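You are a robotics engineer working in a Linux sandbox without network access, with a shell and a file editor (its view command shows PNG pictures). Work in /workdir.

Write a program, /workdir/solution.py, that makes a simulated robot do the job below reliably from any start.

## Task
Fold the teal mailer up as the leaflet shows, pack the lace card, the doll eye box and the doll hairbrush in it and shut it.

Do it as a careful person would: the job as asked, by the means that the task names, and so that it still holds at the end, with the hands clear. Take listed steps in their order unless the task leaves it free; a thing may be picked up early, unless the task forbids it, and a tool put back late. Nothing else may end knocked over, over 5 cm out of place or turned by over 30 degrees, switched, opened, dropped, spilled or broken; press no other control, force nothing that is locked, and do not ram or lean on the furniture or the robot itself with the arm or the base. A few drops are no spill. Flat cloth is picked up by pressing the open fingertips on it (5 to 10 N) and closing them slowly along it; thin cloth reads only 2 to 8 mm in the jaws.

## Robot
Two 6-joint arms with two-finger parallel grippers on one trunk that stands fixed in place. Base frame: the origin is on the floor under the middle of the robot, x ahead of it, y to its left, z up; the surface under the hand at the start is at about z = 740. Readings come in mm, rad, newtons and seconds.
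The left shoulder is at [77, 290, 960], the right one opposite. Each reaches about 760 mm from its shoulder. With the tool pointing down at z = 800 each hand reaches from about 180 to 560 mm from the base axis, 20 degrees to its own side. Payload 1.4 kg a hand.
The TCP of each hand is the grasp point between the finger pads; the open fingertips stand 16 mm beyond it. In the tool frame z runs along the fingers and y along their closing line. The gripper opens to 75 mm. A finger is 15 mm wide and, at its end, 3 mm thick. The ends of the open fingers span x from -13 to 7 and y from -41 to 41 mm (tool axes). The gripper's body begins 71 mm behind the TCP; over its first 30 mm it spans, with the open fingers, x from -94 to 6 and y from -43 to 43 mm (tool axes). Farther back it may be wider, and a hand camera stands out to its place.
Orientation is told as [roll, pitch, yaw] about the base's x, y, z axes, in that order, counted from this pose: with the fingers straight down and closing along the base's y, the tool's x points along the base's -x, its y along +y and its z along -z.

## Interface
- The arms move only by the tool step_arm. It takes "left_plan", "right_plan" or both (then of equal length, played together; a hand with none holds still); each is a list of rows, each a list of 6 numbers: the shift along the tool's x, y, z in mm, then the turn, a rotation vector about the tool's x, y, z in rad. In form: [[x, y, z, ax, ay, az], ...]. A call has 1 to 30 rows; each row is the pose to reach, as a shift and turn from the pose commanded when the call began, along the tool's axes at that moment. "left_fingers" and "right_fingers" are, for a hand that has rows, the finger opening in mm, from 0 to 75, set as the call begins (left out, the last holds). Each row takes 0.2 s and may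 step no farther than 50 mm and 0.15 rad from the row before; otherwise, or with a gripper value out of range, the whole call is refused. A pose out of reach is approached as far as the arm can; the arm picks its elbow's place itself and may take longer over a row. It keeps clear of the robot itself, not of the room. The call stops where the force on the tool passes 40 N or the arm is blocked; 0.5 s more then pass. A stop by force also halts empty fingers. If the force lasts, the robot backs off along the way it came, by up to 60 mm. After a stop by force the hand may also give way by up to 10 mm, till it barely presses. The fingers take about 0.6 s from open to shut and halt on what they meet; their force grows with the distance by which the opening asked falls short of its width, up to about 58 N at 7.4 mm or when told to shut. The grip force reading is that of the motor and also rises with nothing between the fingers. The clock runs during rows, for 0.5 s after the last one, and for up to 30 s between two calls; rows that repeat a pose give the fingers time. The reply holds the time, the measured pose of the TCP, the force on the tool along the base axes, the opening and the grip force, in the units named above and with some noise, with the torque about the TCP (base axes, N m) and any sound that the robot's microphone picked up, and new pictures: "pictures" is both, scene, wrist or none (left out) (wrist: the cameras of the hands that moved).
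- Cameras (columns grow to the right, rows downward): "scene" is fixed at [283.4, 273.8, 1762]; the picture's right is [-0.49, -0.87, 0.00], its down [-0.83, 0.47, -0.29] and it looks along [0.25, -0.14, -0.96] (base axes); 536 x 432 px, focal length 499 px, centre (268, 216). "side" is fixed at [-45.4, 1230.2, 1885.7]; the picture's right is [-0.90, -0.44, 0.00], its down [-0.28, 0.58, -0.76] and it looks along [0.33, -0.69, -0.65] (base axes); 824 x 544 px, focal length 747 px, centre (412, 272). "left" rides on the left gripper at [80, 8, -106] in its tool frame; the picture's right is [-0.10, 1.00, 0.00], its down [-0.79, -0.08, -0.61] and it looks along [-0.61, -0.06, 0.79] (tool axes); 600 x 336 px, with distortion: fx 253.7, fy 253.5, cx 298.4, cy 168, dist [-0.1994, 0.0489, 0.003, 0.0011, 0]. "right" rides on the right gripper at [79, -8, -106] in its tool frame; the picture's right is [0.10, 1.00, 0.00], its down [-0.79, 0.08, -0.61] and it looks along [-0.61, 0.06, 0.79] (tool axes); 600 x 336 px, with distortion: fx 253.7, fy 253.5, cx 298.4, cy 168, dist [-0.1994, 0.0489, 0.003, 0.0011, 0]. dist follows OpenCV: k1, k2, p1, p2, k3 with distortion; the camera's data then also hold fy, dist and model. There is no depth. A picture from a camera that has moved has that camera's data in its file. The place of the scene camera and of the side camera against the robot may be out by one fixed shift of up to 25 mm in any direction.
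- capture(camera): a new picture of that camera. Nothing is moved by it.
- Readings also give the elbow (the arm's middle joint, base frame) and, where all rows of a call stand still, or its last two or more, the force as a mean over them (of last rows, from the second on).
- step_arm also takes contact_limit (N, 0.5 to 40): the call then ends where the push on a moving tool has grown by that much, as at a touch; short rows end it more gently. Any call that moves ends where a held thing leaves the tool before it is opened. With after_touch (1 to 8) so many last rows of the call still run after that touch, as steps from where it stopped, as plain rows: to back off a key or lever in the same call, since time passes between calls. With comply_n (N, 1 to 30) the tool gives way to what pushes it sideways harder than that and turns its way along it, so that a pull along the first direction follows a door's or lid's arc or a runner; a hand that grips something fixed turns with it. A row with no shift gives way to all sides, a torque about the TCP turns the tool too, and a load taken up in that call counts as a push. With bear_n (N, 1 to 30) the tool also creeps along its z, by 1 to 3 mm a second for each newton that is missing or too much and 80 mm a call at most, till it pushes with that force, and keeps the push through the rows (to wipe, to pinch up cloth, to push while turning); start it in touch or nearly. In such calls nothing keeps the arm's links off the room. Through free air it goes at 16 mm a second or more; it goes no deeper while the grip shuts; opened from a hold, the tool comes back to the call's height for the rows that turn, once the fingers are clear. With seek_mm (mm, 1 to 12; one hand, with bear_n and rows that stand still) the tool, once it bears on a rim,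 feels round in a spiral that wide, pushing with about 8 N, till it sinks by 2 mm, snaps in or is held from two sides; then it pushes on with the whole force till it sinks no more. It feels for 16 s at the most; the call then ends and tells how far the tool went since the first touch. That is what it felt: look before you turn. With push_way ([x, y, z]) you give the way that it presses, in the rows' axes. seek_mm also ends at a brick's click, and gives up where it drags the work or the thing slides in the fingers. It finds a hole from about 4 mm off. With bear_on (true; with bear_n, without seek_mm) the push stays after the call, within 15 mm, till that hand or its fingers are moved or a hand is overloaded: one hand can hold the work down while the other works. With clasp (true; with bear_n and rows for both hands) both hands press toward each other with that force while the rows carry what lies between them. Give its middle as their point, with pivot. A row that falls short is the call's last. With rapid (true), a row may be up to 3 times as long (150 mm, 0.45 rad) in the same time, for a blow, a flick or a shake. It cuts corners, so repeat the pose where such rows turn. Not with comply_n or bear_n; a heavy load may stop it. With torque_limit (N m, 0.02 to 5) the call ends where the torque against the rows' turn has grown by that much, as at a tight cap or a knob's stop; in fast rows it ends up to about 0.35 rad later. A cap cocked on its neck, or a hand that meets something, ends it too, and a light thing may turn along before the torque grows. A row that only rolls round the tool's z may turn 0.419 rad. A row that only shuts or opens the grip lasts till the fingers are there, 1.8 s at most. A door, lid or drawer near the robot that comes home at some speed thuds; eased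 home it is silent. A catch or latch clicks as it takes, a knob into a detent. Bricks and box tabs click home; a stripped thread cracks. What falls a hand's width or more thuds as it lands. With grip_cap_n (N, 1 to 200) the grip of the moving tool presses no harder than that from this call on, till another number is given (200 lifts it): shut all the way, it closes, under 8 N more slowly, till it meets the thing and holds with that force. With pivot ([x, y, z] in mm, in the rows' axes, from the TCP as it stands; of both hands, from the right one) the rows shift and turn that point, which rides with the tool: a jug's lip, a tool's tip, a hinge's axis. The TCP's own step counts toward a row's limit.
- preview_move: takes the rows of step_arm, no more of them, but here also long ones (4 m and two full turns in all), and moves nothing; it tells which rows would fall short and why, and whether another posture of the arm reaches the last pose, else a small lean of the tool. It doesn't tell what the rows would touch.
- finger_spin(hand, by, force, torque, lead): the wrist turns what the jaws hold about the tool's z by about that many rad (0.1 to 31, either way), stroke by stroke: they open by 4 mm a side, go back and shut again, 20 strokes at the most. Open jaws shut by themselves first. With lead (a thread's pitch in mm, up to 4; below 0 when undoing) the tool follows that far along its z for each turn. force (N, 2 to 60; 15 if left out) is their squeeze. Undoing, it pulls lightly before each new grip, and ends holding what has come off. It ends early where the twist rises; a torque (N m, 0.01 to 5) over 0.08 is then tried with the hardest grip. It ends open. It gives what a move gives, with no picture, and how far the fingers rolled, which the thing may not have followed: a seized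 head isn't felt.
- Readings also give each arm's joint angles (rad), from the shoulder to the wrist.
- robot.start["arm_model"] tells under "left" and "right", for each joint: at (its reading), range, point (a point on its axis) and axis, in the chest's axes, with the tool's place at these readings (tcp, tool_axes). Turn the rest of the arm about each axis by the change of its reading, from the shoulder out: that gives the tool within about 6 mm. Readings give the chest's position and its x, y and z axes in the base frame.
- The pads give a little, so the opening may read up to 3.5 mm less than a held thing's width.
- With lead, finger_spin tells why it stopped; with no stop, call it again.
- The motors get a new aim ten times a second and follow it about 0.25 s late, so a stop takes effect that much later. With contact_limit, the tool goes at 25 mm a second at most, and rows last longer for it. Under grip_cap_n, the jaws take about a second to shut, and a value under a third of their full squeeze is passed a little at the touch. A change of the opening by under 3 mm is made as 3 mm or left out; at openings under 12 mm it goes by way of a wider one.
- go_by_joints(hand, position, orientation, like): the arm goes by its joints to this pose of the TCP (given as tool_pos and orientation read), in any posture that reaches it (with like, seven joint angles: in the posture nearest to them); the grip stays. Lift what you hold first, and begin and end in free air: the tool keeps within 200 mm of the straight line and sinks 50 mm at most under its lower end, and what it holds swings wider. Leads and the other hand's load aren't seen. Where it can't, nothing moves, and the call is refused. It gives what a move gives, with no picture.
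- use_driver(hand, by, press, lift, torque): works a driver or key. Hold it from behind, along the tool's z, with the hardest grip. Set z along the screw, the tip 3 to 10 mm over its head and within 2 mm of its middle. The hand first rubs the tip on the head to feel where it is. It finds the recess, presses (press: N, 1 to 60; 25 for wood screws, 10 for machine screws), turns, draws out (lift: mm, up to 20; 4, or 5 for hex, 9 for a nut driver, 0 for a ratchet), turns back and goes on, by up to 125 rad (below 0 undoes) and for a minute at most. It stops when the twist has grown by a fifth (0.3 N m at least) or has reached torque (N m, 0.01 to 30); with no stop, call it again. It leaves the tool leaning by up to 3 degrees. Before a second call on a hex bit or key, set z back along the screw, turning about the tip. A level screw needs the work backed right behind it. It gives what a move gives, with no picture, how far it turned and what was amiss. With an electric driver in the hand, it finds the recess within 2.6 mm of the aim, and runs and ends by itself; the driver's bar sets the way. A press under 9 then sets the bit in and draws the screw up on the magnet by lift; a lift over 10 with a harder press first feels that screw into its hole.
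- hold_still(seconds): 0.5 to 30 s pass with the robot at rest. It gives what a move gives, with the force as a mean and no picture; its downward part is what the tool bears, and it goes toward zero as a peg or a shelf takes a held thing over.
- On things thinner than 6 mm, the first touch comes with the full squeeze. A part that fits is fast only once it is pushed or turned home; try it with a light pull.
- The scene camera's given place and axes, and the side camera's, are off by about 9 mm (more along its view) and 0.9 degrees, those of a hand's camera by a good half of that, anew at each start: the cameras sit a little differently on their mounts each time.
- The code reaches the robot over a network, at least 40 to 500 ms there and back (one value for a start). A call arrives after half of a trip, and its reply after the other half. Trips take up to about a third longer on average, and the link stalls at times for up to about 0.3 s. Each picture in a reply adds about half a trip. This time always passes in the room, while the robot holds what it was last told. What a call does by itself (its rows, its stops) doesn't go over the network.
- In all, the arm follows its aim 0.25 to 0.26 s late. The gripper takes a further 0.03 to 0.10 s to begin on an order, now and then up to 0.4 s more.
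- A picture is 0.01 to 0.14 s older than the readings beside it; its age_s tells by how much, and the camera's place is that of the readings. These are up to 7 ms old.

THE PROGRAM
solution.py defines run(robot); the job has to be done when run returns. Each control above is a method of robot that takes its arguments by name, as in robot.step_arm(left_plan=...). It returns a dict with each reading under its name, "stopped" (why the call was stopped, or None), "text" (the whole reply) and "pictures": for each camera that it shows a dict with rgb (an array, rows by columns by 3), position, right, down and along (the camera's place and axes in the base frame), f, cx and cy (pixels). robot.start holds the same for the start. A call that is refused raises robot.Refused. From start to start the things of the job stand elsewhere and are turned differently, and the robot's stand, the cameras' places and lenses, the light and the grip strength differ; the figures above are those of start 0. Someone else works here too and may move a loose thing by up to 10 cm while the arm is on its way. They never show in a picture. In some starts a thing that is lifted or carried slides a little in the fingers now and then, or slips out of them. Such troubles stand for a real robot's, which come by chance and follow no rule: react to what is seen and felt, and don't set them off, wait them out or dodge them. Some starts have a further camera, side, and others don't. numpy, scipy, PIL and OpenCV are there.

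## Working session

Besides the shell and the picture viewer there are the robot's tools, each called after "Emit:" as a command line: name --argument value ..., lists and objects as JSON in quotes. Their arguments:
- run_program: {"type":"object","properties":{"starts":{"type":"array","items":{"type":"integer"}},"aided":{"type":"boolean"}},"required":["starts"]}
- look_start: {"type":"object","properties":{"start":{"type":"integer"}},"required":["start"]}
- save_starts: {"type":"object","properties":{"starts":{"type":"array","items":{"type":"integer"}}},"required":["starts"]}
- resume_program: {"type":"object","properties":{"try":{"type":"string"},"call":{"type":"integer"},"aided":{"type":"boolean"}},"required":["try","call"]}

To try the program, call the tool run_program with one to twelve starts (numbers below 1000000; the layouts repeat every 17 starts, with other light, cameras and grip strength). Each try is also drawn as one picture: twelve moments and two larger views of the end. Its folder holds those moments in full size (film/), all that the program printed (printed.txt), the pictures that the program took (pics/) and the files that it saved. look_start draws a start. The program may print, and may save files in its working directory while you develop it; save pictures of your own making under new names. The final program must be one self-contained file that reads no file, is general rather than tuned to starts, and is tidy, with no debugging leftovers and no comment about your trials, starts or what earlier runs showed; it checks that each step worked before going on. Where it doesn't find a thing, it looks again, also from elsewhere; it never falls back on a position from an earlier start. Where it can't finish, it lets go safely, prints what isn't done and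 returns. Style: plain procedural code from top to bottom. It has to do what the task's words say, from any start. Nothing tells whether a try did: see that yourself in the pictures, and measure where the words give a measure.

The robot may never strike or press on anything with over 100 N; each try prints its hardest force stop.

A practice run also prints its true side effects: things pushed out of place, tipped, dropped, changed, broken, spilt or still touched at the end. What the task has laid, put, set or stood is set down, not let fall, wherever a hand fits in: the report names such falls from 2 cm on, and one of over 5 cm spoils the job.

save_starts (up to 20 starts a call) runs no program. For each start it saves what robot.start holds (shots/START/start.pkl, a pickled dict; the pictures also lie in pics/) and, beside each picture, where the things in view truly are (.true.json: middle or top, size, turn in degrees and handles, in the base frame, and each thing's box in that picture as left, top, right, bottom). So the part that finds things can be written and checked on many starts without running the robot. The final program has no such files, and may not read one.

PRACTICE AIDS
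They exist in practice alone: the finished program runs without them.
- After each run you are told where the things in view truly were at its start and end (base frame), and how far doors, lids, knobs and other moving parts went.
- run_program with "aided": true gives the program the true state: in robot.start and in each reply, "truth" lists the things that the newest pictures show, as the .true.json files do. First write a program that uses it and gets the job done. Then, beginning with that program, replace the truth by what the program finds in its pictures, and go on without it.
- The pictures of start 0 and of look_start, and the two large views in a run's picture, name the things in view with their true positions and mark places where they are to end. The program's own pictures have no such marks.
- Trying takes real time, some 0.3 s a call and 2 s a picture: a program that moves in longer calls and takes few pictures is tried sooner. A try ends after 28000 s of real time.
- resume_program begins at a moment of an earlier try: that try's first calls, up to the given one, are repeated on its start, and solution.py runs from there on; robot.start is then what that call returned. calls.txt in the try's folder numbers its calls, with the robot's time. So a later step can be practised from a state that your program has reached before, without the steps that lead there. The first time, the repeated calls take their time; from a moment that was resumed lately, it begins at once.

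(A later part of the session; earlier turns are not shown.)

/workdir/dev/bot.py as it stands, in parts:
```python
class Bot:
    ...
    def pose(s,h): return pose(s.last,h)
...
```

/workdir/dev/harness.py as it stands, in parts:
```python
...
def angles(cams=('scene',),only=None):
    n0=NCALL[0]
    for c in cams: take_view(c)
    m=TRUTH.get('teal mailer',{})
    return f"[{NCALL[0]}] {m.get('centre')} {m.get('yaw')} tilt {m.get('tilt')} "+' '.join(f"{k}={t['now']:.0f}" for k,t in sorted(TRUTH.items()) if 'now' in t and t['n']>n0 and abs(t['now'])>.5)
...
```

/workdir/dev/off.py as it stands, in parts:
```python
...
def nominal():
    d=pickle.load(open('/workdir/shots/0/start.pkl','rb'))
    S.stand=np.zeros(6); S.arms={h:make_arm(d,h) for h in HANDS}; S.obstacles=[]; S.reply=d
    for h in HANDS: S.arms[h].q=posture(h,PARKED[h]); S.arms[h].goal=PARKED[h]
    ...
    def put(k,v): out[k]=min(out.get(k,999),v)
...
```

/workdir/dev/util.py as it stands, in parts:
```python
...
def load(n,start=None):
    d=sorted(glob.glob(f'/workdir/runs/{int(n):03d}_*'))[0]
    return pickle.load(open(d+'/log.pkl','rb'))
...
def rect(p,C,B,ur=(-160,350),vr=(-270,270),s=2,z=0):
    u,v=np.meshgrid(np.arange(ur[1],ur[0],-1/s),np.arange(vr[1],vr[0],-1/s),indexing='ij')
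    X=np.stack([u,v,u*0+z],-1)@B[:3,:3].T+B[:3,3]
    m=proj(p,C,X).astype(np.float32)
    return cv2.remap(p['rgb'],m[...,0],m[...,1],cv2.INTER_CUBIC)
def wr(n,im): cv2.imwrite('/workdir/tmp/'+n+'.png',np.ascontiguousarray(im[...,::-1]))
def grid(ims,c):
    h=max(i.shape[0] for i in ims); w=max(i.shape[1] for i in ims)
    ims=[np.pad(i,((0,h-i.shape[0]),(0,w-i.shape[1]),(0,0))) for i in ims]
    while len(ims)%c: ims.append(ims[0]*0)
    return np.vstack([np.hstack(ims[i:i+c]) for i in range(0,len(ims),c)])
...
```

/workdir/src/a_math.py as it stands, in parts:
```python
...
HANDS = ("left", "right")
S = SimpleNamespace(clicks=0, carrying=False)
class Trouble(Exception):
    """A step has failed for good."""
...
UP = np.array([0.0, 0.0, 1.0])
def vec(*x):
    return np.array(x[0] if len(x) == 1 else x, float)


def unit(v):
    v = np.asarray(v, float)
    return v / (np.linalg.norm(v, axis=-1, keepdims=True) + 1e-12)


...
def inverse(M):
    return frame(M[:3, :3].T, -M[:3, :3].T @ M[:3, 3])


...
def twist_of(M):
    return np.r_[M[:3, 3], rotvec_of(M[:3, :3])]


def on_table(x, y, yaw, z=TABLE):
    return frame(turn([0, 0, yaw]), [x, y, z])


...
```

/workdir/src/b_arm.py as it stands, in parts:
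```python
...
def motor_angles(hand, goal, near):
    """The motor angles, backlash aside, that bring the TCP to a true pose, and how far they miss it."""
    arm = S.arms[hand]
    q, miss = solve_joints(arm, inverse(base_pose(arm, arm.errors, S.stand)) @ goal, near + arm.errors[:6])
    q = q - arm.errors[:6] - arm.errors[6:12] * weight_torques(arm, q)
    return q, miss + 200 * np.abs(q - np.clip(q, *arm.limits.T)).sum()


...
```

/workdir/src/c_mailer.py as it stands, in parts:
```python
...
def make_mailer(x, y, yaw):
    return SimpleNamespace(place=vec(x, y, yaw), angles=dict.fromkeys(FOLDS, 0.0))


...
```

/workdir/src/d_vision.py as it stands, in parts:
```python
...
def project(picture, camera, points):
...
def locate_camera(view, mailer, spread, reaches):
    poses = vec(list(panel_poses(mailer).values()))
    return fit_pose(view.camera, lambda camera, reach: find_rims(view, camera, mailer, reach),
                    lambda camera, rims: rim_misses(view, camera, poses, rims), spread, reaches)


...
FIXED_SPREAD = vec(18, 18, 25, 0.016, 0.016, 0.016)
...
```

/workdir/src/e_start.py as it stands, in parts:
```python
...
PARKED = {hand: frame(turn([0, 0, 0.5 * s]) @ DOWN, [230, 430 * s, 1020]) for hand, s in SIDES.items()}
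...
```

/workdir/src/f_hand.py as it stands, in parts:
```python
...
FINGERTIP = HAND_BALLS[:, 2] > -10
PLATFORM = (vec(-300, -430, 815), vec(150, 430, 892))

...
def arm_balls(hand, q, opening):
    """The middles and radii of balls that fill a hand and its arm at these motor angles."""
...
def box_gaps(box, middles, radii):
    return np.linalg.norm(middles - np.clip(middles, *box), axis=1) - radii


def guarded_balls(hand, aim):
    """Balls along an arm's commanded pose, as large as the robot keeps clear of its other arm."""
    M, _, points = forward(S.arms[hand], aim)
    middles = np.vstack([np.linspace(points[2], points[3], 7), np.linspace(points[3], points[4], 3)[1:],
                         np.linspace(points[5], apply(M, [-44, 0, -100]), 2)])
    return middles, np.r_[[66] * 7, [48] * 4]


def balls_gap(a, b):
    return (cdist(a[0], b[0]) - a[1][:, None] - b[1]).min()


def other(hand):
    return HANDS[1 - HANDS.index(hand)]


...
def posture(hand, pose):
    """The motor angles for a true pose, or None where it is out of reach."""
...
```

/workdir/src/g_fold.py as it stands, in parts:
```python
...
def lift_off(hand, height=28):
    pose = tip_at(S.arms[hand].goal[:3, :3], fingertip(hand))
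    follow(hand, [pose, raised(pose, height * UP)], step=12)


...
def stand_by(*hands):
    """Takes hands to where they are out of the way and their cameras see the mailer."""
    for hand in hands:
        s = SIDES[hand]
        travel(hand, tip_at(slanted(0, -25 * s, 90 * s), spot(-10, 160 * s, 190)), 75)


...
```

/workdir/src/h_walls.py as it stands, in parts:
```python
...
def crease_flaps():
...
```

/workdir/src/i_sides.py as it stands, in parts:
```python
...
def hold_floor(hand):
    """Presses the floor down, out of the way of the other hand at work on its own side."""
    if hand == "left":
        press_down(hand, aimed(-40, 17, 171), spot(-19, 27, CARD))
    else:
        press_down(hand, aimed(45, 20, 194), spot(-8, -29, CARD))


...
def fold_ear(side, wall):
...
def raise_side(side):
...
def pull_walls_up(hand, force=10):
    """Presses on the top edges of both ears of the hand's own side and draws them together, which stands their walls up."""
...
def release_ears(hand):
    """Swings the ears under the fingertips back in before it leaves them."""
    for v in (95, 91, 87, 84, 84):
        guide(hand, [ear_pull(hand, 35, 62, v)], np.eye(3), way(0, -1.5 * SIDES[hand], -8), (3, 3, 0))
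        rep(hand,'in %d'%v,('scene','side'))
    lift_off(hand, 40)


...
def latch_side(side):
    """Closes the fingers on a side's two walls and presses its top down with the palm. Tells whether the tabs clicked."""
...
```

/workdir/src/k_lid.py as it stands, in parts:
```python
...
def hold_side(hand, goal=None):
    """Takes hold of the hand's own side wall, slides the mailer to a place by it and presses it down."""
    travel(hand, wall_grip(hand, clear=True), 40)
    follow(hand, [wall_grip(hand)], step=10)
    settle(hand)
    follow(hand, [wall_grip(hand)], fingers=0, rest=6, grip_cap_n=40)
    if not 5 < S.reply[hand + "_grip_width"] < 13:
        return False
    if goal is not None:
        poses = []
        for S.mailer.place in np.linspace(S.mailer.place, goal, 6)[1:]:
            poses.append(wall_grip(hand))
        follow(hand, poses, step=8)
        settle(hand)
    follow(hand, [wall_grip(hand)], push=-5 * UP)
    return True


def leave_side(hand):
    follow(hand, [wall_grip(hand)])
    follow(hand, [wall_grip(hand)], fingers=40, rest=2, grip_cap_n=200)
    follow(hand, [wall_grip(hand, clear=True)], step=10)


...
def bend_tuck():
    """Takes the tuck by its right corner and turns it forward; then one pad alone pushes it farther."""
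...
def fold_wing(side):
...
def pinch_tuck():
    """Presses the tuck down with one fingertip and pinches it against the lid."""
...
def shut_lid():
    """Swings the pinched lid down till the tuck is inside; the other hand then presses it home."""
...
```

View /workdir/tmp/a.png

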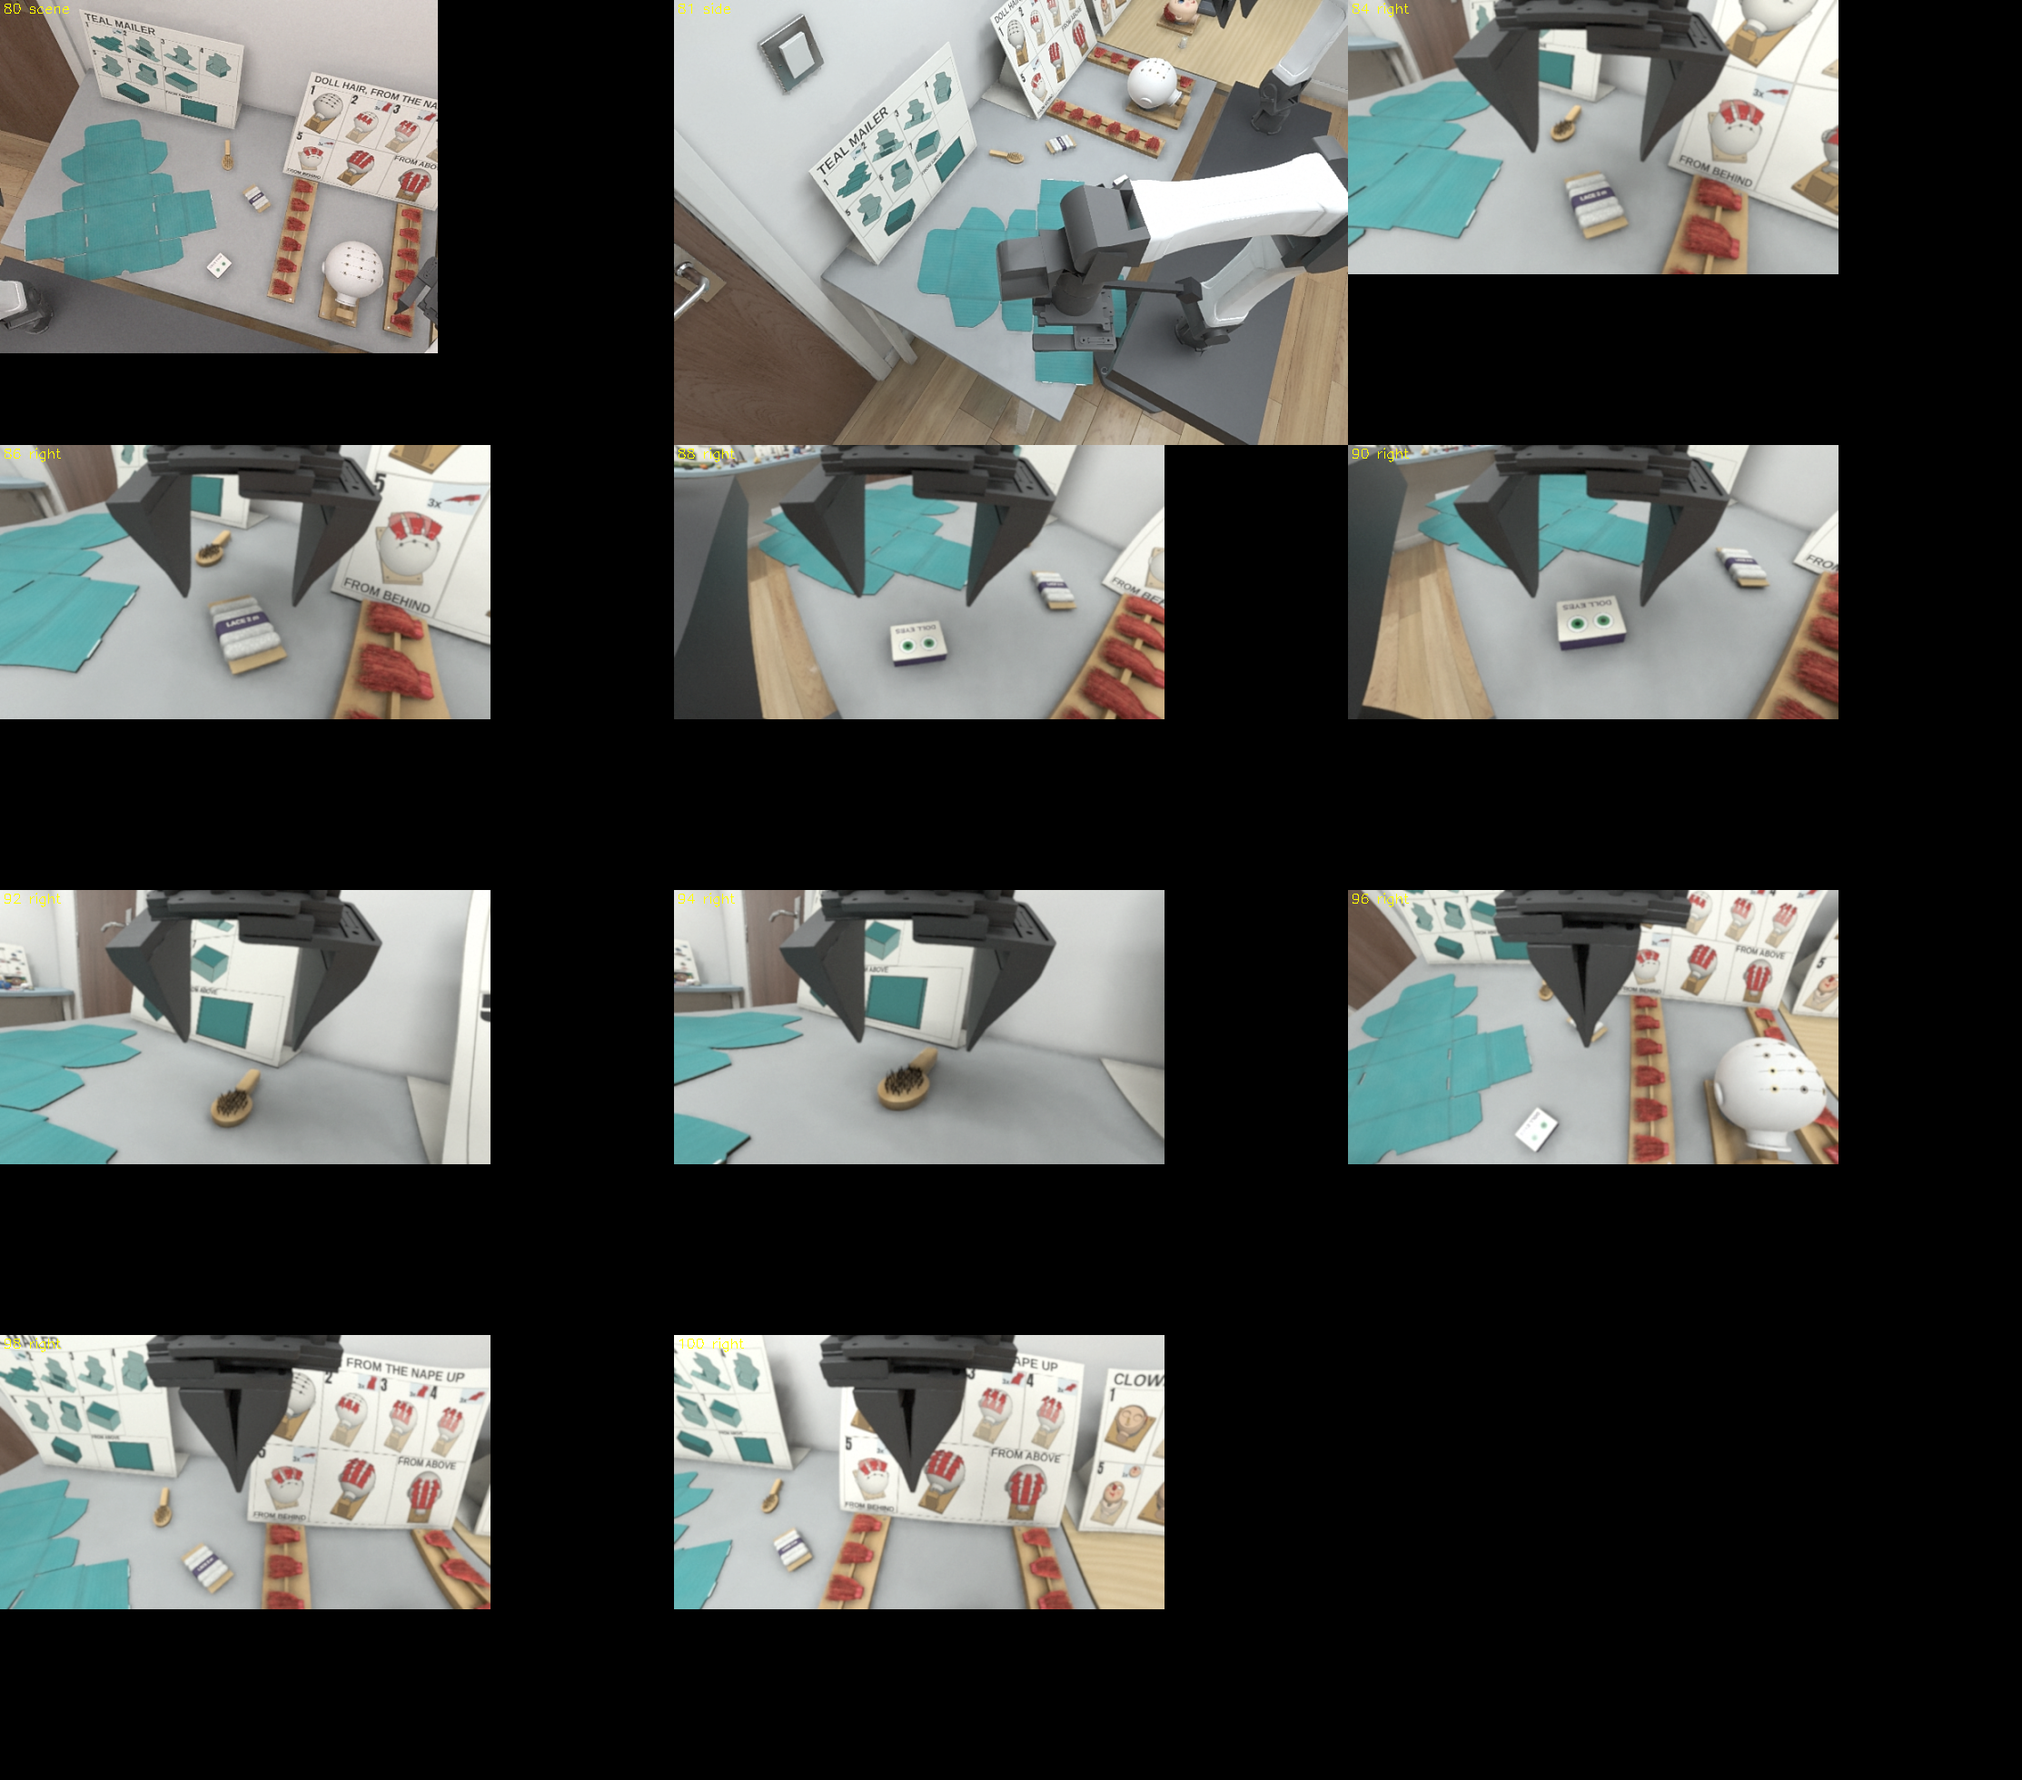

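```bash
cd /workdir && cat > tmp/t.py <<'E'
exec(open('/workdir/dev/off.py').read())
L=load(59); V={v.n:v for v in L['views']}
I={'lace':(502,-90,-128),'box':(297,-42,153),'brush':(609,21,-164)}
ims=[]
for k,ns in (('lace',(86,100,80)),('box',(90,96,80)),('brush',(94,98,80))):
  for n in ns:
    v=V[n]; x,y,a=I[k]; B=on_table(x,y-3,np.radians(a))
    z=16 if k!='brush' else 8
    im=rect(v.picture,v.camera,B,(-60,60),(-60,60),4,z).copy()
    for t in range(-60,61,10):
        c=int((60-t)*4); im[:6 if t else 14,max(c-1,0):c+1]=255,0,0; im[max(c-1,0):c+1,:6 if t else 14]=255,0,0
    ims.append(im)
wr('a',grid(ims,3))
E
python3 tmp/t.py
```

```text
(no output)
```

View /workdir/tmp/a.png

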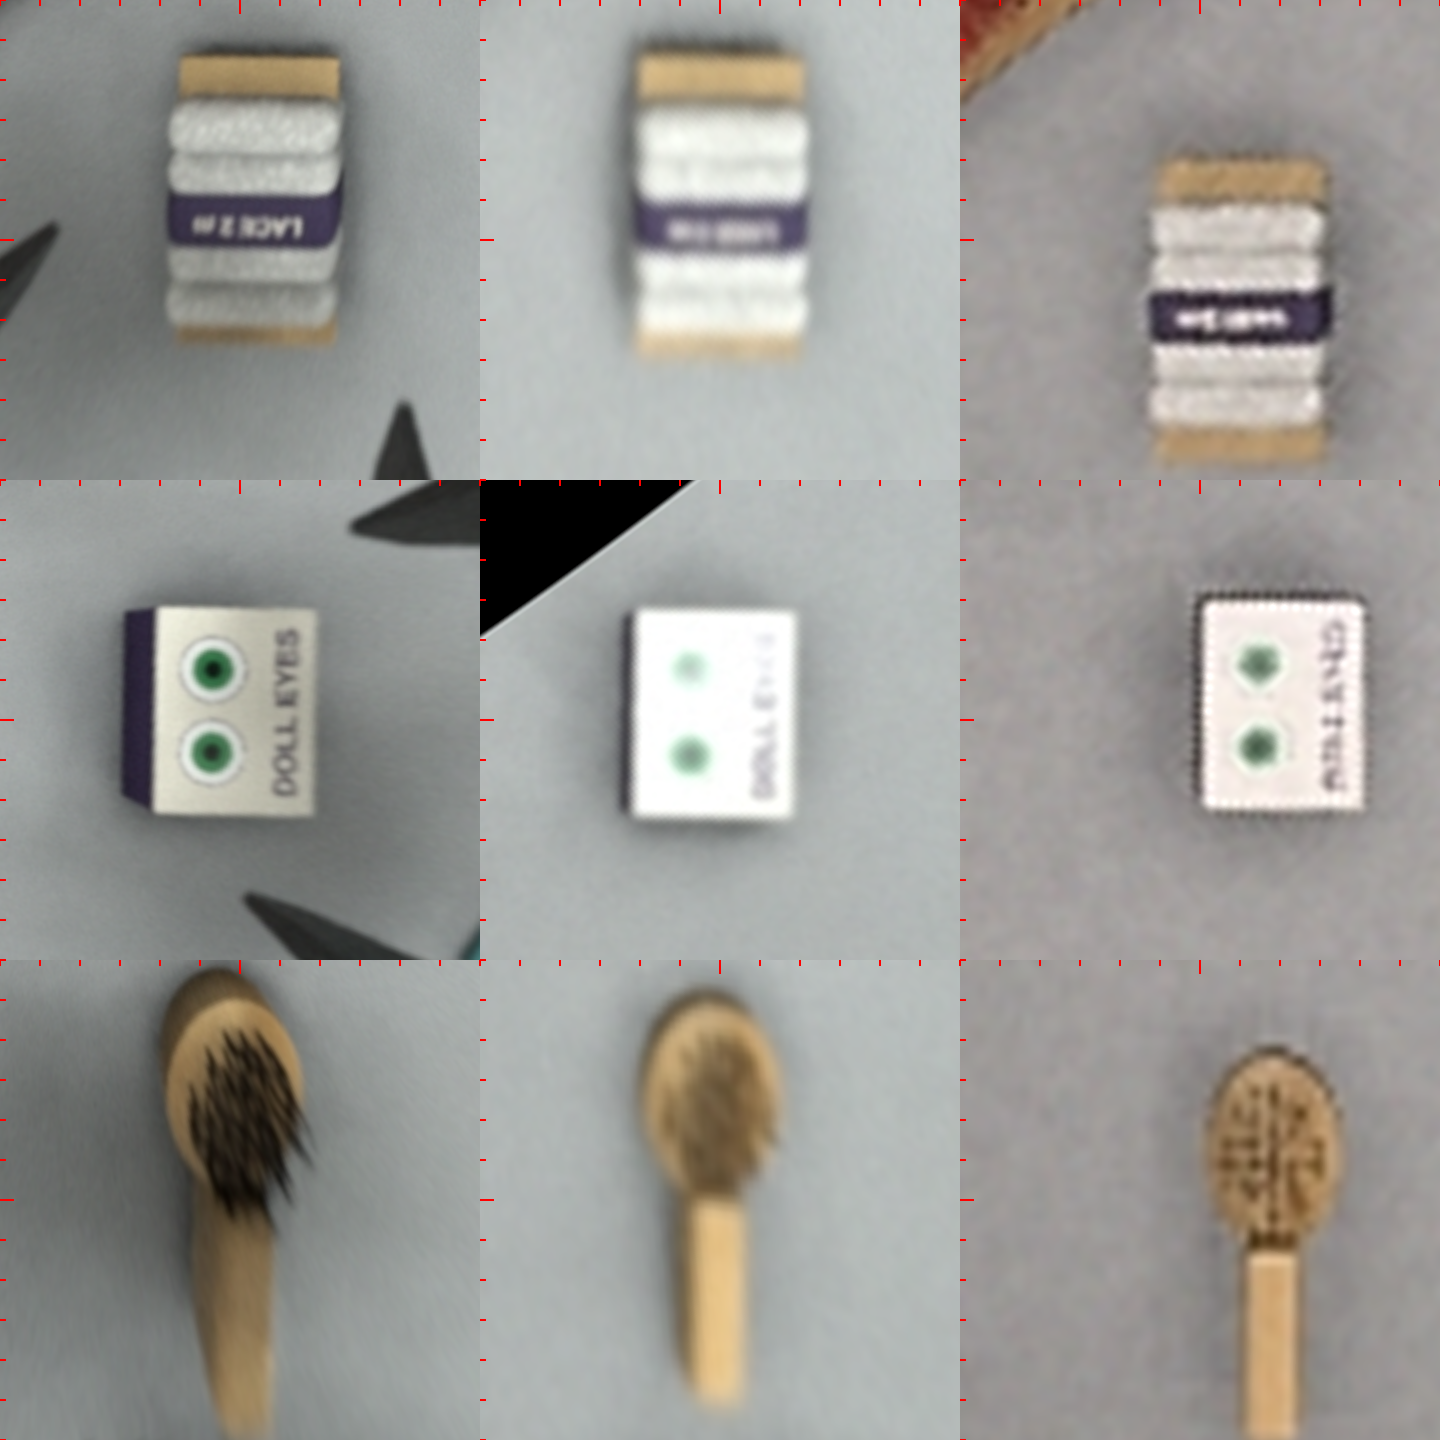

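```bash
cd /workdir && cat > dev/dry.py <<'E'
# dry run: arms follow perfectly; records gaps per stage
exec(open('/workdir/dev/off.py').read())
REC=[]; STAGE=['']; TRUTH={'lid':{'now':90}}
def rep(*a,**k): pass
def sync(*a,**k): pass
def note(*a,**k): pass
_aims=aims_along
def aims_along(hand,path,pushes):
    A=_aims(hand,path,pushes); arm=S.arms[hand]; q=arm.q
    for p,a in zip(path,A):
        q=motor_angles(hand,p,q)[0]; REC.append((STAGE[0],hand,q,a,arm.opening,S.arms[other(hand)].aim.copy()))
    arm.next=q; return A
def send(aims,fingers=None,**o):
    for h,a in aims.items():
        arm=S.arms[h]
        if fingers and fingers.get(h) is not None: arm.opening=fingers[h]
        arm.q=arm.next if getattr(arm,'next',None) is not None else a[-1]; arm.next=None; arm.aim=a[-1]; arm.way=np.zeros(6)
        S.reply[h+'_grip_width']=max(arm.opening,9)
    S.reply['stopped']=None
    return S.reply
def settle(*a,**k): pass
def travel(hand,pose,fingers=None):
    arm=S.arms[hand]; q=posture(hand,pose)
    if q is None: raise Trouble(f'{hand} cannot reach {pose[:3,3].round()}')
    arm.q=arm.aim=q; arm.goal=pose; arm.push=np.zeros(3); arm.extra=np.zeros(3); arm.way=np.zeros(6)
    if fingers is not None: arm.opening=fingers
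    REC.append((STAGE[0],hand,q,q,arm.opening,S.arms[other(hand)].aim.copy())); return S.reply
def judge(boxes={}):
    out={}
    for st,h,q,a,op,mate in REC:
        o=out.setdefault(st,{}); put=lambda k,v:o.__setitem__(k,min(o.get(k,999),v)); arm=S.arms[h]
        m,r=arm_balls(h,a,op); put('plat',box_gaps(PLATFORM,m[:-3],r[:-3]).min()-20)
        put('lim'+h[0],np.degrees(np.minimum(q-arm.limits[:,0],arm.limits[:,1]-q).min()))
        put('guard',balls_gap(guarded_balls(h,a),guarded_balls(other(h),mate))+5)
        m,r=arm_balls(h,q,op)
        for k,b in boxes.items(): put(k,box_gaps(b,m,r).min())
    REC.clear(); return out
E
cat > tmp/t.py <<'E'
exec(open('/workdir/dev/dry.py').read())
def A(**k): S.mailer.angles.update({n.replace('_',' '):v for n,v in k.items()})
def ears(s): hold_floor(other(s)); fold_ear(s,'front'); fold_ear(s,'back'); lift_off(other(s))
def left(): hold_floor('right'); raise_side('left'); lift_off('right'); pull_walls_up('right'); latch_side('left'); release_ears('right')
def right(): hold_floor('left'); raise_side('right'); latch_side('right'); lift_off('left',90)
def lw(): hold_side('right'); fold_wing('left'); stand_by('left'); leave_side('right')
def rw(): hold_side('left'); fold_wing('right'); stand_by('right'); bend_tuck(); stand_by('right'); pinch_tuck(); leave_side('left'); stand_by('left'); shut_lid()
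steps=[('crease',lambda:(crease_flaps(),A(right_inner=20,left_inner=24,front=17,left_wing=27))),('back',fold_back_wall),('front',fold_front_wall),('rears',lambda:ears('right')),('lears',lambda:ears('left')),('left',left),('right',right),('lw',lw),('rw',rw)]
boxes={'board':(vec(200,-244,740),vec(650,-180,767)),'head':(vec(250,-425,740),vec(480,-285,920)),'leaf':(vec(605,-600,740),vec(800,-140,1000))}
for pl in ((392,100,0),(392,125,0),(392,150,0),(410,100,0),(375,100,0),(392,75,0),(392,100,5),(392,100,-5)):
    nominal(); S.mailer=make_mailer(pl[0],pl[1],np.radians(pl[2])); bad={}
    for n,f in steps:
        STAGE[0]=n
        try: stand_by(*HANDS); f()
        except Trouble as e: bad[n]=str(e)
    o=judge(boxes); print(pl,bad,' | '.join(st+':'+','.join('%s %d'%(k,v) for k,v in g.items() if v<(20 if k in boxes else 4)) for st,g in o.items()))
E
python3 tmp/t.py
```

```text
(392, 100, 0) {'crease': 'the left hand cannot reach [589. 193. 780.]', 'rw': 'right cannot reach [ 474.   -0. 1036.]'} crease:board 19 | back: | front: | rears:board -9,leaf -7 | lears:liml 0 | left: | right:board -16,head -38 | lw: | rw:board 12,head 16
(392, 125, 0) {'back': 'the left hand cannot reach [566. 292. 754.]', 'rw': 'right cannot reach [ 474.   25. 1036.]'} crease: | back: | front: | rears:board 3,leaf 17 | lears: | left: | right:board -4,head -36 | lw: | rw:board 18
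(392, 150, 0) {'crease': 'the right hand cannot reach [386. -41. 782.]', 'back': 'left cannot reach [566. 328. 778.]', 'lears': 'the left hand cannot reach [293. 284. 765.]', 'left': 'left cannot reach [379. 425. 782.]', 'lw': 'left cannot reach [587. 332. 738.]', 'rw': 'right cannot reach [749.  50. 741.]'} crease: | back: | front: | rears: | lears:liml 0 | left: | right:guard -3,board -16,head -13 | lw: | rw:board -4,leaf 2
(410, 100, 0) {'crease': 'the left hand cannot reach [607. 194. 781.]', 'back': 'left cannot reach [584. 278. 778.]', 'rw': 'right cannot reach [ 492.   -0. 1036.]'} crease:board 19 | back: | front: | rears:board -9,leaf -1 | lears:liml 1 | left: | right:board -16,head -38 | lw: | rw:board 12,leaf 17
(375, 100, 0) {} crease:board 19 | back: | front: | rears:board -9,leaf 9 | lears:plat 3 | left:plat -1 | right:board -5,head -38 | lw: | rw:plat -9,board 12,head 15
(392, 75, 0) {'crease': 'the left hand cannot reach [589. 169. 781.]'} crease:board -2 | back: | front: | rears:board -13,leaf -9 | lears: | left: | right:board -10,head -38 | lw: | rw:board 12,head 0,limr 1
(392, 100, 5) {'crease': 'the left hand cannot reach [580. 206. 782.]', 'rears': 'right cannot reach [503. -21. 787.]', 'rw': 'right cannot reach [ 483.    7. 1036.]'} crease:board 19 | back: | front:liml 3 | rears:board -11 | lears:liml 1 | left: | right:board -16,head -38 | lw: | rw:plat 0,board 14,leaf 16
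(392, 100, -5) {'back': 'left cannot reach [581. 262. 778.]', 'lears': 'left cannot reach [478. 223. 746.]'} crease: | back: | front: | rears:board -6 | lears: | left:liml 1 | right:board -5,head -38 | lw: | rw:board 12,head 10
```

```bash
cd /workdir && cat > tmp/t.py <<'E'
exec(open('/workdir/dev/off.py').read())
L=load(59); V={v.n:v for v in L['views']}; vars(S).update(L['S'])
ims=[]
def seg(im,v,P,c=(255,255,0),s=2):
    P=vec(P); Q=np.vstack([np.linspace(a,b,20) for a,b in zip(P[:-1],P[1:])]); ok=unit(Q-v.camera[:3,3])@v.camera[:3,2]>.45
    for p in project(v.picture,v.camera,Q)[ok]: cv2.circle(im,tuple(np.round(p*s+.5).astype(int)),1,c,-1)
for n in (96,100,80,81):
    v=V[n]
    if v.name not in HANDS:
        v.teal=(v.picture['rgb'].astype(np.float32)@vec(-1,.5,.5)).astype(np.float32); v.bright=v.picture['rgb'][...,1].astype(np.float32)
        cam,inf,good=locate_camera(v,S.mailer,FIXED_SPREAD,(30,20,12,6,3,3)); print(v.name,good,twist_of(inverse(v.camera)@cam)*[1,1,1,1e3,1e3,1e3]); v.camera=cam
    s=1.6 if n!=81 else 1.2
    im=cv2.resize(v.picture['rgb'],None,fx=s,fy=s,interpolation=cv2.INTER_CUBIC)
    o=vec(425,-210,740)
    seg(im,v,o+vec([(-172,32,10),(172,32,10),(172,-32,10),(-172,-32,10),(-172,32,10)]),s=s)
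    seg(im,v,o+vec([(185,68,0),(185,-356,0),(250,-356,266),(250,68,266),(185,68,0)]),(255,0,255),s=s)
    seg(im,v,o+vec([(275,235,0),(275,660,0),(340,660,266),(340,235,266),(275,235,0)]),(255,0,255),s=s)
    seg(im,v,o+vec([(-225,-400,0),(-225,760,0),(375,760,0),(375,-400,0)]),(0,255,0),s=s)
    c=o+vec(-85,-144,95); d=unit(c-v.camera[:3,3]); a=unit(np.cross(d,UP)); b=np.cross(d,a)
    seg(im,v,[c+66*(a*np.cos(t)+b*np.sin(t)) for t in np.linspace(0,6.3,9)],(0,0,255),s=s)
    ims.append(im[::-1,::-1] if v.name in HANDS else im)
wr('a',grid(ims,2))
E
python3 tmp/t.py
```

```text
scene 335 [ 12.1  -1.9  -4.  -14.1   6.6   8.8]
side 248 [  0.9 -11.9   1.1   0.1  19.9  10.6]
```

View /workdir/tmp/a.png

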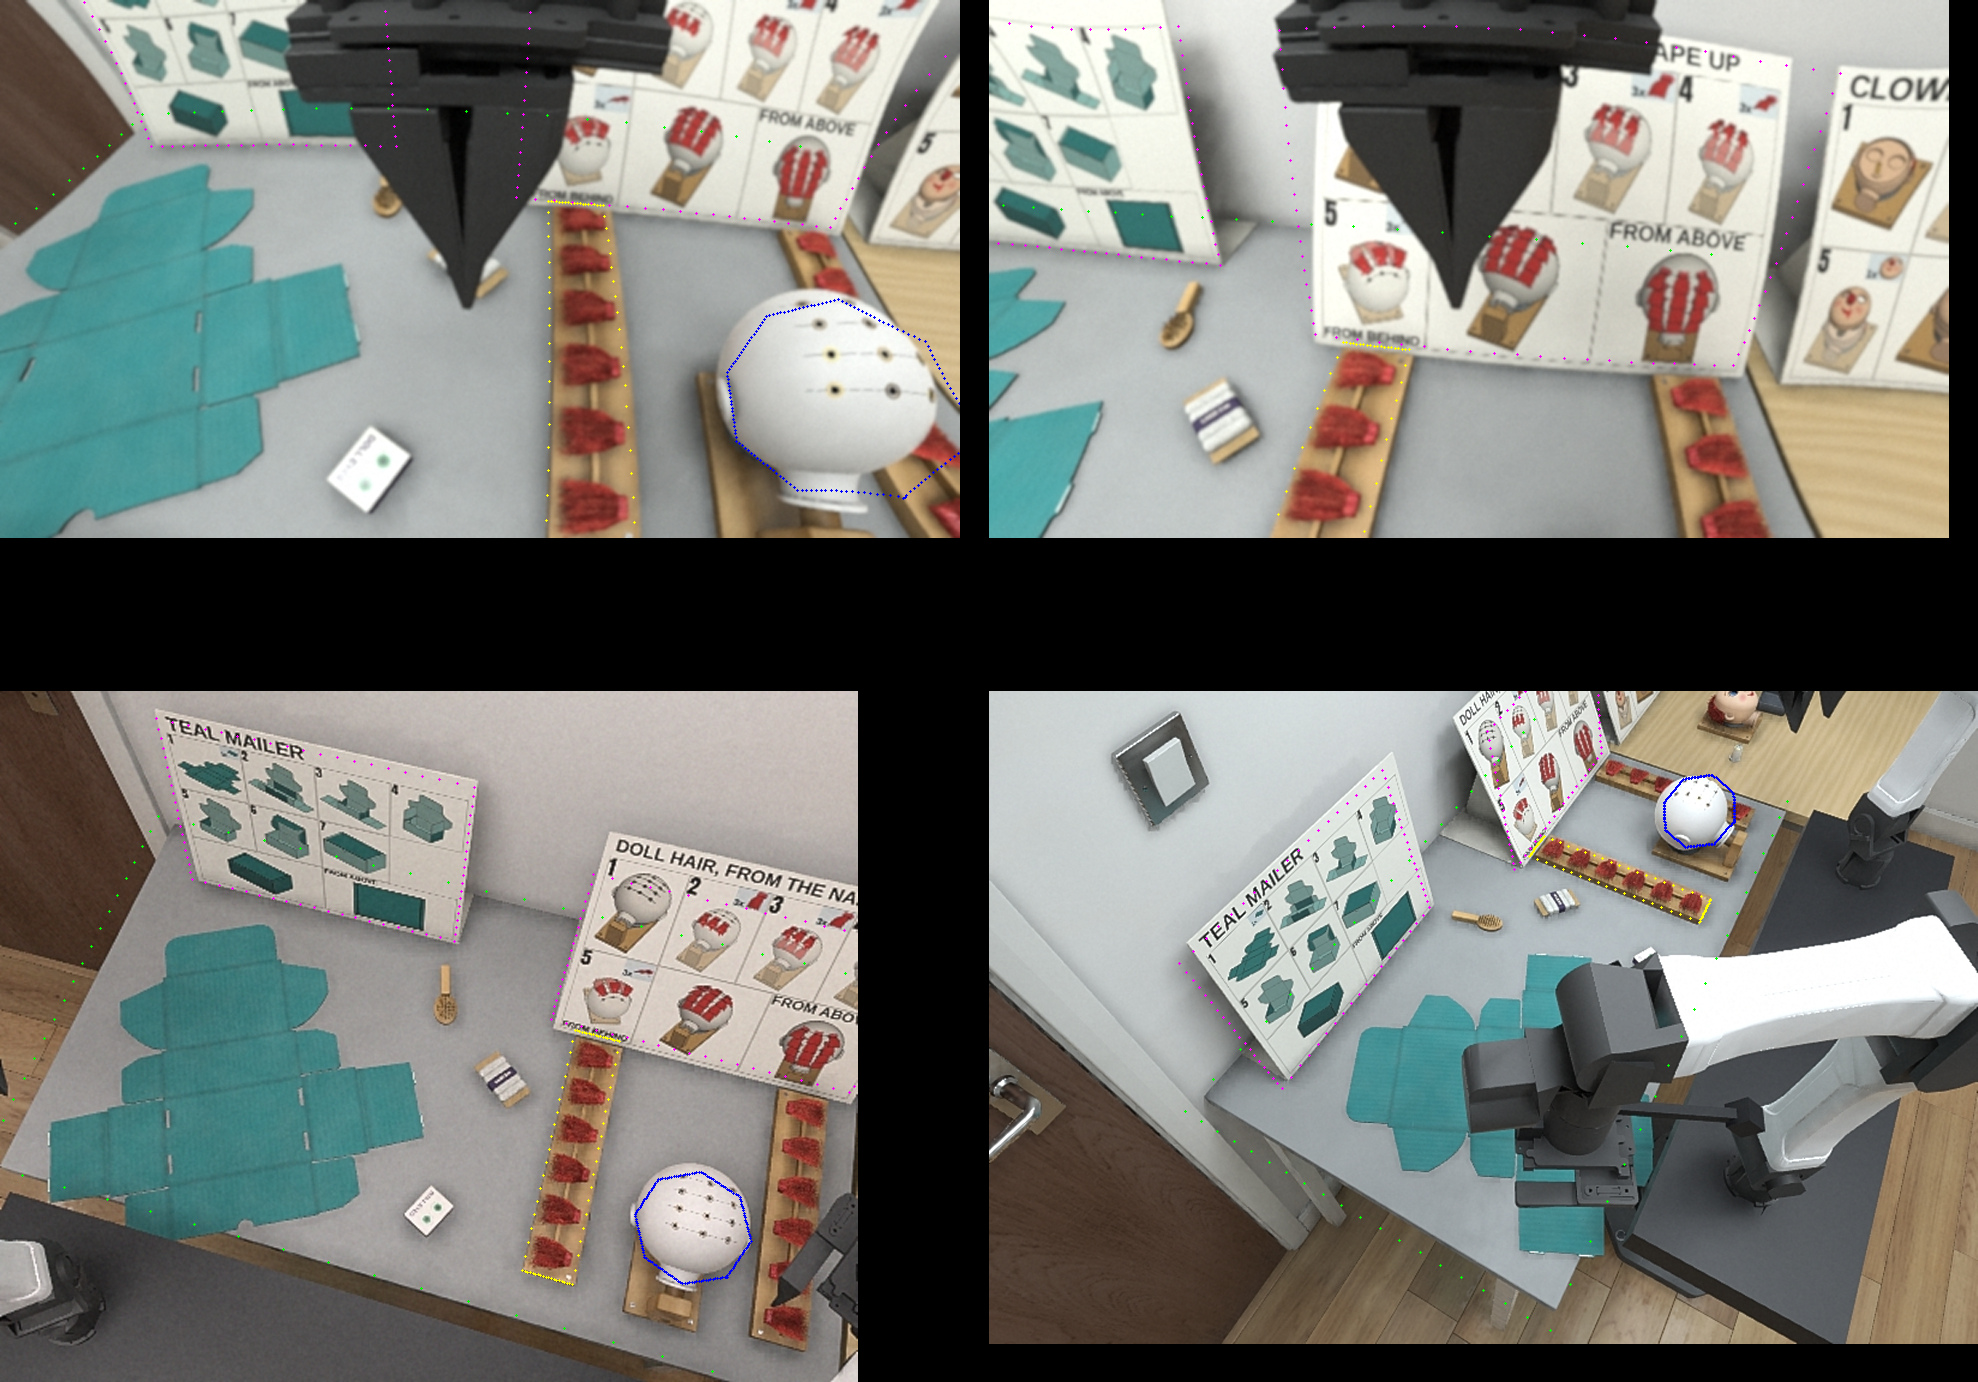

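```bash
cd /workdir && python3 - <<'E'
s=open('src/f_hand.py').read()
s=s.replace('''PLATFORM = (vec(-300, -430, 815), vec(150, 430, 892))''','''PLATFORM = (vec(-300, -430, 815), vec(150, 430, 892), 0)''')
s=s.replace('''    return np.linalg.norm(middles - np.clip(middles, *box), axis=1) - radii''','''    """The gap between each ball and a box (low corner, high corner, thickness of a rounded skin)."""
    return np.linalg.norm(middles - np.clip(middles, box[0], box[1]), axis=1) - box[2] - radii''')
open('src/f_hand.py','w').write(s)
E
cat > dev/scan.py <<'E'
exec(open('/workdir/dev/dry.py').read())
def A(**k): S.mailer.angles.update({n.replace('_',' '):v for n,v in k.items()})
NB={'board':((-174,-38,0),(174,33,27),0),'head':((-80,-142,87),(-80,-142,87),73),'stand':((-205,-190,0),(-20,-95,70),0),'leaf':((178,-360,0),(330,70,130),0),'leaf2':((212,-360,0),(330,70,280),0),'leaf1':((272,232,0),(400,663,280),0)}
def boxes_for(*os): return {k+str(i or ''):(vec(lo)+(*o,740),vec(hi)+(*o,740),r) for i,o in enumerate(os) for k,(lo,hi,r) in NB.items()}
BOXES=boxes_for((425,-210),(475,-210))
C=dict(right_inner=20,left_inner=24,front=17,left_wing=27); W=dict(C,back=80); F=dict(W,front=80); E1=dict(F,right_front_ear=88,right_back_ear=88); E2=dict(E1,left_front_ear=88,left_back_ear=88)
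L1=dict(E2,front=87,back=87,left_outer=90,left_top=90,left_inner=90); L2=dict(L1,right_outer=90,right_top=90,right_inner=90); LW=dict(L2,left_wing=90); RW=dict(LW,right_wing=90)
def score(f,state,pl,boxes=BOXES):
    for h in HANDS: S.arms[h].q=S.arms[h].aim=Q0[h]; S.arms[h].next=None
    S.mailer=make_mailer(pl[0],pl[1],np.radians(pl[2])); A(**state); REC.clear()
    for h in HANDS: travel(h,PARKED[h],75)
    try: stand_by(*HANDS); REC.clear(); f()
    except Trouble as e: REC.clear(); return {'reach'+('l' if 'left' in str(e) else 'r'):-99}
    return {k:v-(8 if k in boxes else 0) for k,v in judge(boxes)[''].items()}
def scan(name,f,state,xs=(365,380,395,410),ys=(60,80,100,120,140,170,200),yaw=0):
    print(name,'y:',ys)
    for x in xs:
        row=[]
        for y in ys:
            g=score(f,state,(x,y,yaw)); k=min(g,key=g.get); row.append('%3d %-6s'%(g[k],k[:6]))
        print('  ',x,'|'.join(row))
nominal(); Q0={h:S.arms[h].q.copy() for h in HANDS}
def ears(s): hold_floor(other(s)); fold_ear(s,'front'); fold_ear(s,'back'); lift_off(other(s))
def left(): hold_floor('right'); raise_side('left'); lift_off('right'); pull_walls_up('right'); latch_side('left'); release_ears('right')
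def right(): hold_floor('left'); raise_side('right'); latch_side('right'); lift_off('left',90)
def lw(): hold_side('right'); fold_wing('left'); stand_by('left'); leave_side('right')
def rw(): hold_side('left'); fold_wing('right')
def tuck(): hold_side('left'); bend_tuck()
def shut(): hold_side('left'); pinch_tuck(); leave_side('left'); stand_by('left'); shut_lid()
E
cat > tmp/t.py <<'E'
exec(open('/workdir/dev/scan.py').read())
for n,f,st in (('crease',crease_flaps,{}),('back',fold_back_wall,C),('front',fold_front_wall,W),('rears',lambda:ears('right'),F),('lears',lambda:ears('left'),E1),('left',left,E2),('right',right,L1),('lw',lw,L2),('rw',rw,LW),('tuck',tuck,RW),('shut',shut,dict(RW,tuck=56)))[int(sys.argv[1])::2]: scan(n,f,st)
E
time (python3 tmp/t.py 0 > tmp/o0 & python3 tmp/t.py 1 > tmp/o1; wait); cat tmp/o0 tmp/o1
```

```text
crease y: (60, 80, 100, 120, 140, 170, 200)
   365 -99 reachl| -9 board |  8 board | 12 limr  |  5 limr  |-99 reachr|-99 reachr
   380 -99 reachl|-99 reachl|  8 board | 11 limr  |  4 limr  |-99 reachr|-99 reachr
   395 -99 reachl|-99 reachl|-99 reachl|  9 liml  |  2 limr  |-99 reachr|-99 reachr
   410 -99 reachl|-99 reachl|-99 reachl|-99 reachl|  0 limr  |-99 reachr|-99 reachr
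front y: (60, 80, 100, 120, 140, 170, 200)
   365 -99 reachl| -1 plat  | -1 plat  | -1 plat  | -1 plat  | -1 plat  |-99 reachr
   380   1 liml  |  7 liml  | 13 plat  | 13 plat  | 13 plat  |-99 reachr|-99 reachr
   395   3 liml  |  8 liml  | 14 liml  | 20 liml  | 20 liml  |-99 reachr|-99 reachr
   410   5 liml  | 10 liml  | 15 liml  | 21 liml  | 23 liml  |-99 reachr|-99 reachr
lears y: (60, 80, 100, 120, 140, 170, 200)
   365 -99 reachl| -4 plat  | -7 plat  | -4 plat  |-99 reachl|-99 reachl|-99 reachl
   380   2 liml  |  3 liml  |  5 liml  |  1 liml  |-99 reachl|-99 reachl|-99 reachl
   395   6 liml  |  3 liml  |-99 reachl|-99 reachl|-99 reachl|-99 reachl|-99 reachl
   410 -99 reachl|-99 reachl|-99 reachl|-99 reachl|-99 reachl|-99 reachl|-99 reachl
right y: (60, 80, 100, 120, 140, 170, 200)
   365 -91 head1 |-83 head1 |-67 head1 |-49 head1 |-29 head1 |-11 board | -4 board 
   380 -83 head1 |-75 head1 |-61 head1 |-44 head1 |-25 head1 |-11 board | -4 board 
   395 -72 head1 |-67 head1 |-54 head1 |-38 head1 |-21 head1 |-11 board | -4 board 
   410 -60 head1 |-55 head1 |-45 head1 |-31 head1 |-14 head1 |-11 board | -4 board 
rw y: (60, 80, 100, 120, 140, 170, 200)
   365 -17 plat  |-18 plat  |-19 plat  |-20 plat  |-20 plat  |-21 plat  |-22 plat  
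   380  -3 plat  | -3 plat  | -4 plat  | -5 plat  | -6 plat  | -7 plat  | -7 plat  
   395   5 board |  5 board |  5 board |  9 plat  |  8 plat  |  7 plat  |  7 plat  
   410   5 board |  5 board |  5 board |  9 board | 14 board | 21 liml  | 20 liml  
shut y: (60, 80, 100, 120, 140, 170, 200)
   365 -17 plat  |-18 plat  |-19 plat  |-20 plat  |-20 plat  |-99 reachr|-99 reachr
   380  -3 plat  | -3 plat  | -4 plat  | -5 plat  |-99 reachr|-99 reachr|-99 reachr
   395  11 plat  | 10 plat  |  9 limr  |-99 reachr|-99 reachr|-99 reachr|-99 reachr
   410   4 limr  |-99 reachr|-99 reachr|-99 reachr|-99 reachr|-99 reachr|-99 reachr
back y: (60, 80, 100, 120, 140, 170, 200)
   365  14 liml  | 13 liml  | 13 liml  | 12 liml  | 11 liml  |-99 reachl|-99 reachl
   380  14 liml  | 13 liml  | 13 liml  | 13 liml  | 12 liml  |-99 reachl|-99 reachr
   395  14 liml  | 13 liml  | 13 liml  |-99 reachl|-99 reachl|-99 reachl|-99 reachr
   410  14 liml  | 14 liml  |-99 reachl|-99 reachl|-99 reachl|-99 reachl|-99 reachr
rears y: (60, 80, 100, 120, 140, 170, 200)
   365 -21 board |-21 board |-18 board | -9 board | -4 plat  | -4 plat  | -4 plat  
   380 -21 board |-21 board |-18 board | -9 board |  5 board | 10 plat  | 10 plat  
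   395 -21 board |-21 board |-18 board |-16 leaf  | -6 leaf  | 15 limr  |-99 reachr
   410 -33 leaf  |-33 leaf  |-32 leaf  |-31 leaf  |-99 reachr|-99 reachr|-99 reachr
left y: (60, 80, 100, 120, 140, 170, 200)
   365  -6 plat  | -8 plat  |-10 plat  |-11 plat  |-13 plat  |-99 reachl|-99 reachl
   380   6 plat  |  4 plat  |  2 plat  |  1 plat  |  0 plat  |-99 reachl|-99 reachl
   395  19 plat  | 15 liml  | 10 liml  |  6 liml  |  1 liml  |-99 reachl|-99 reachl
   410  17 liml  | 13 liml  |  8 liml  |  3 liml  |-99 reachl|-99 reachl|-99 reachl
lw y: (60, 80, 100, 120, 140, 170, 200)
   365  13 plat  | 13 plat  | 14 plat  | 14 plat  | 14 plat  | 11 liml  |  2 liml  
   380  21 liml  | 21 liml  | 19 liml  | 17 liml  | 15 liml  |  9 liml  |  0 liml  
   395  21 liml  | 20 liml  | 19 liml  | 17 liml  | 15 liml  |  7 liml  |-99 reachl
   410  21 liml  | 19 liml  | 18 liml  | 16 liml  | 14 liml  |  4 liml  |-99 reachl
tuck y: (60, 80, 100, 120, 140, 170, 200)
   365 -17 plat  |-18 plat  |-19 plat  |-20 plat  |-20 plat  |-21 plat  |-99 reachr
   380  -3 plat  | -3 plat  | -4 plat  | -5 plat  | -6 plat  |-99 reachr|-99 reachr
   395   6 limr  |  6 limr  |  3 limr  |-99 reachr|-99 reachr|-99 reachr|-99 reachr
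   410 -99 reachr|-99 reachr|-99 reachr|-99 reachr|-99 reachr|-99 reachr|-99 reachr
real	0m57.009s
user	1m41.991s
sys	0m0.179s
```

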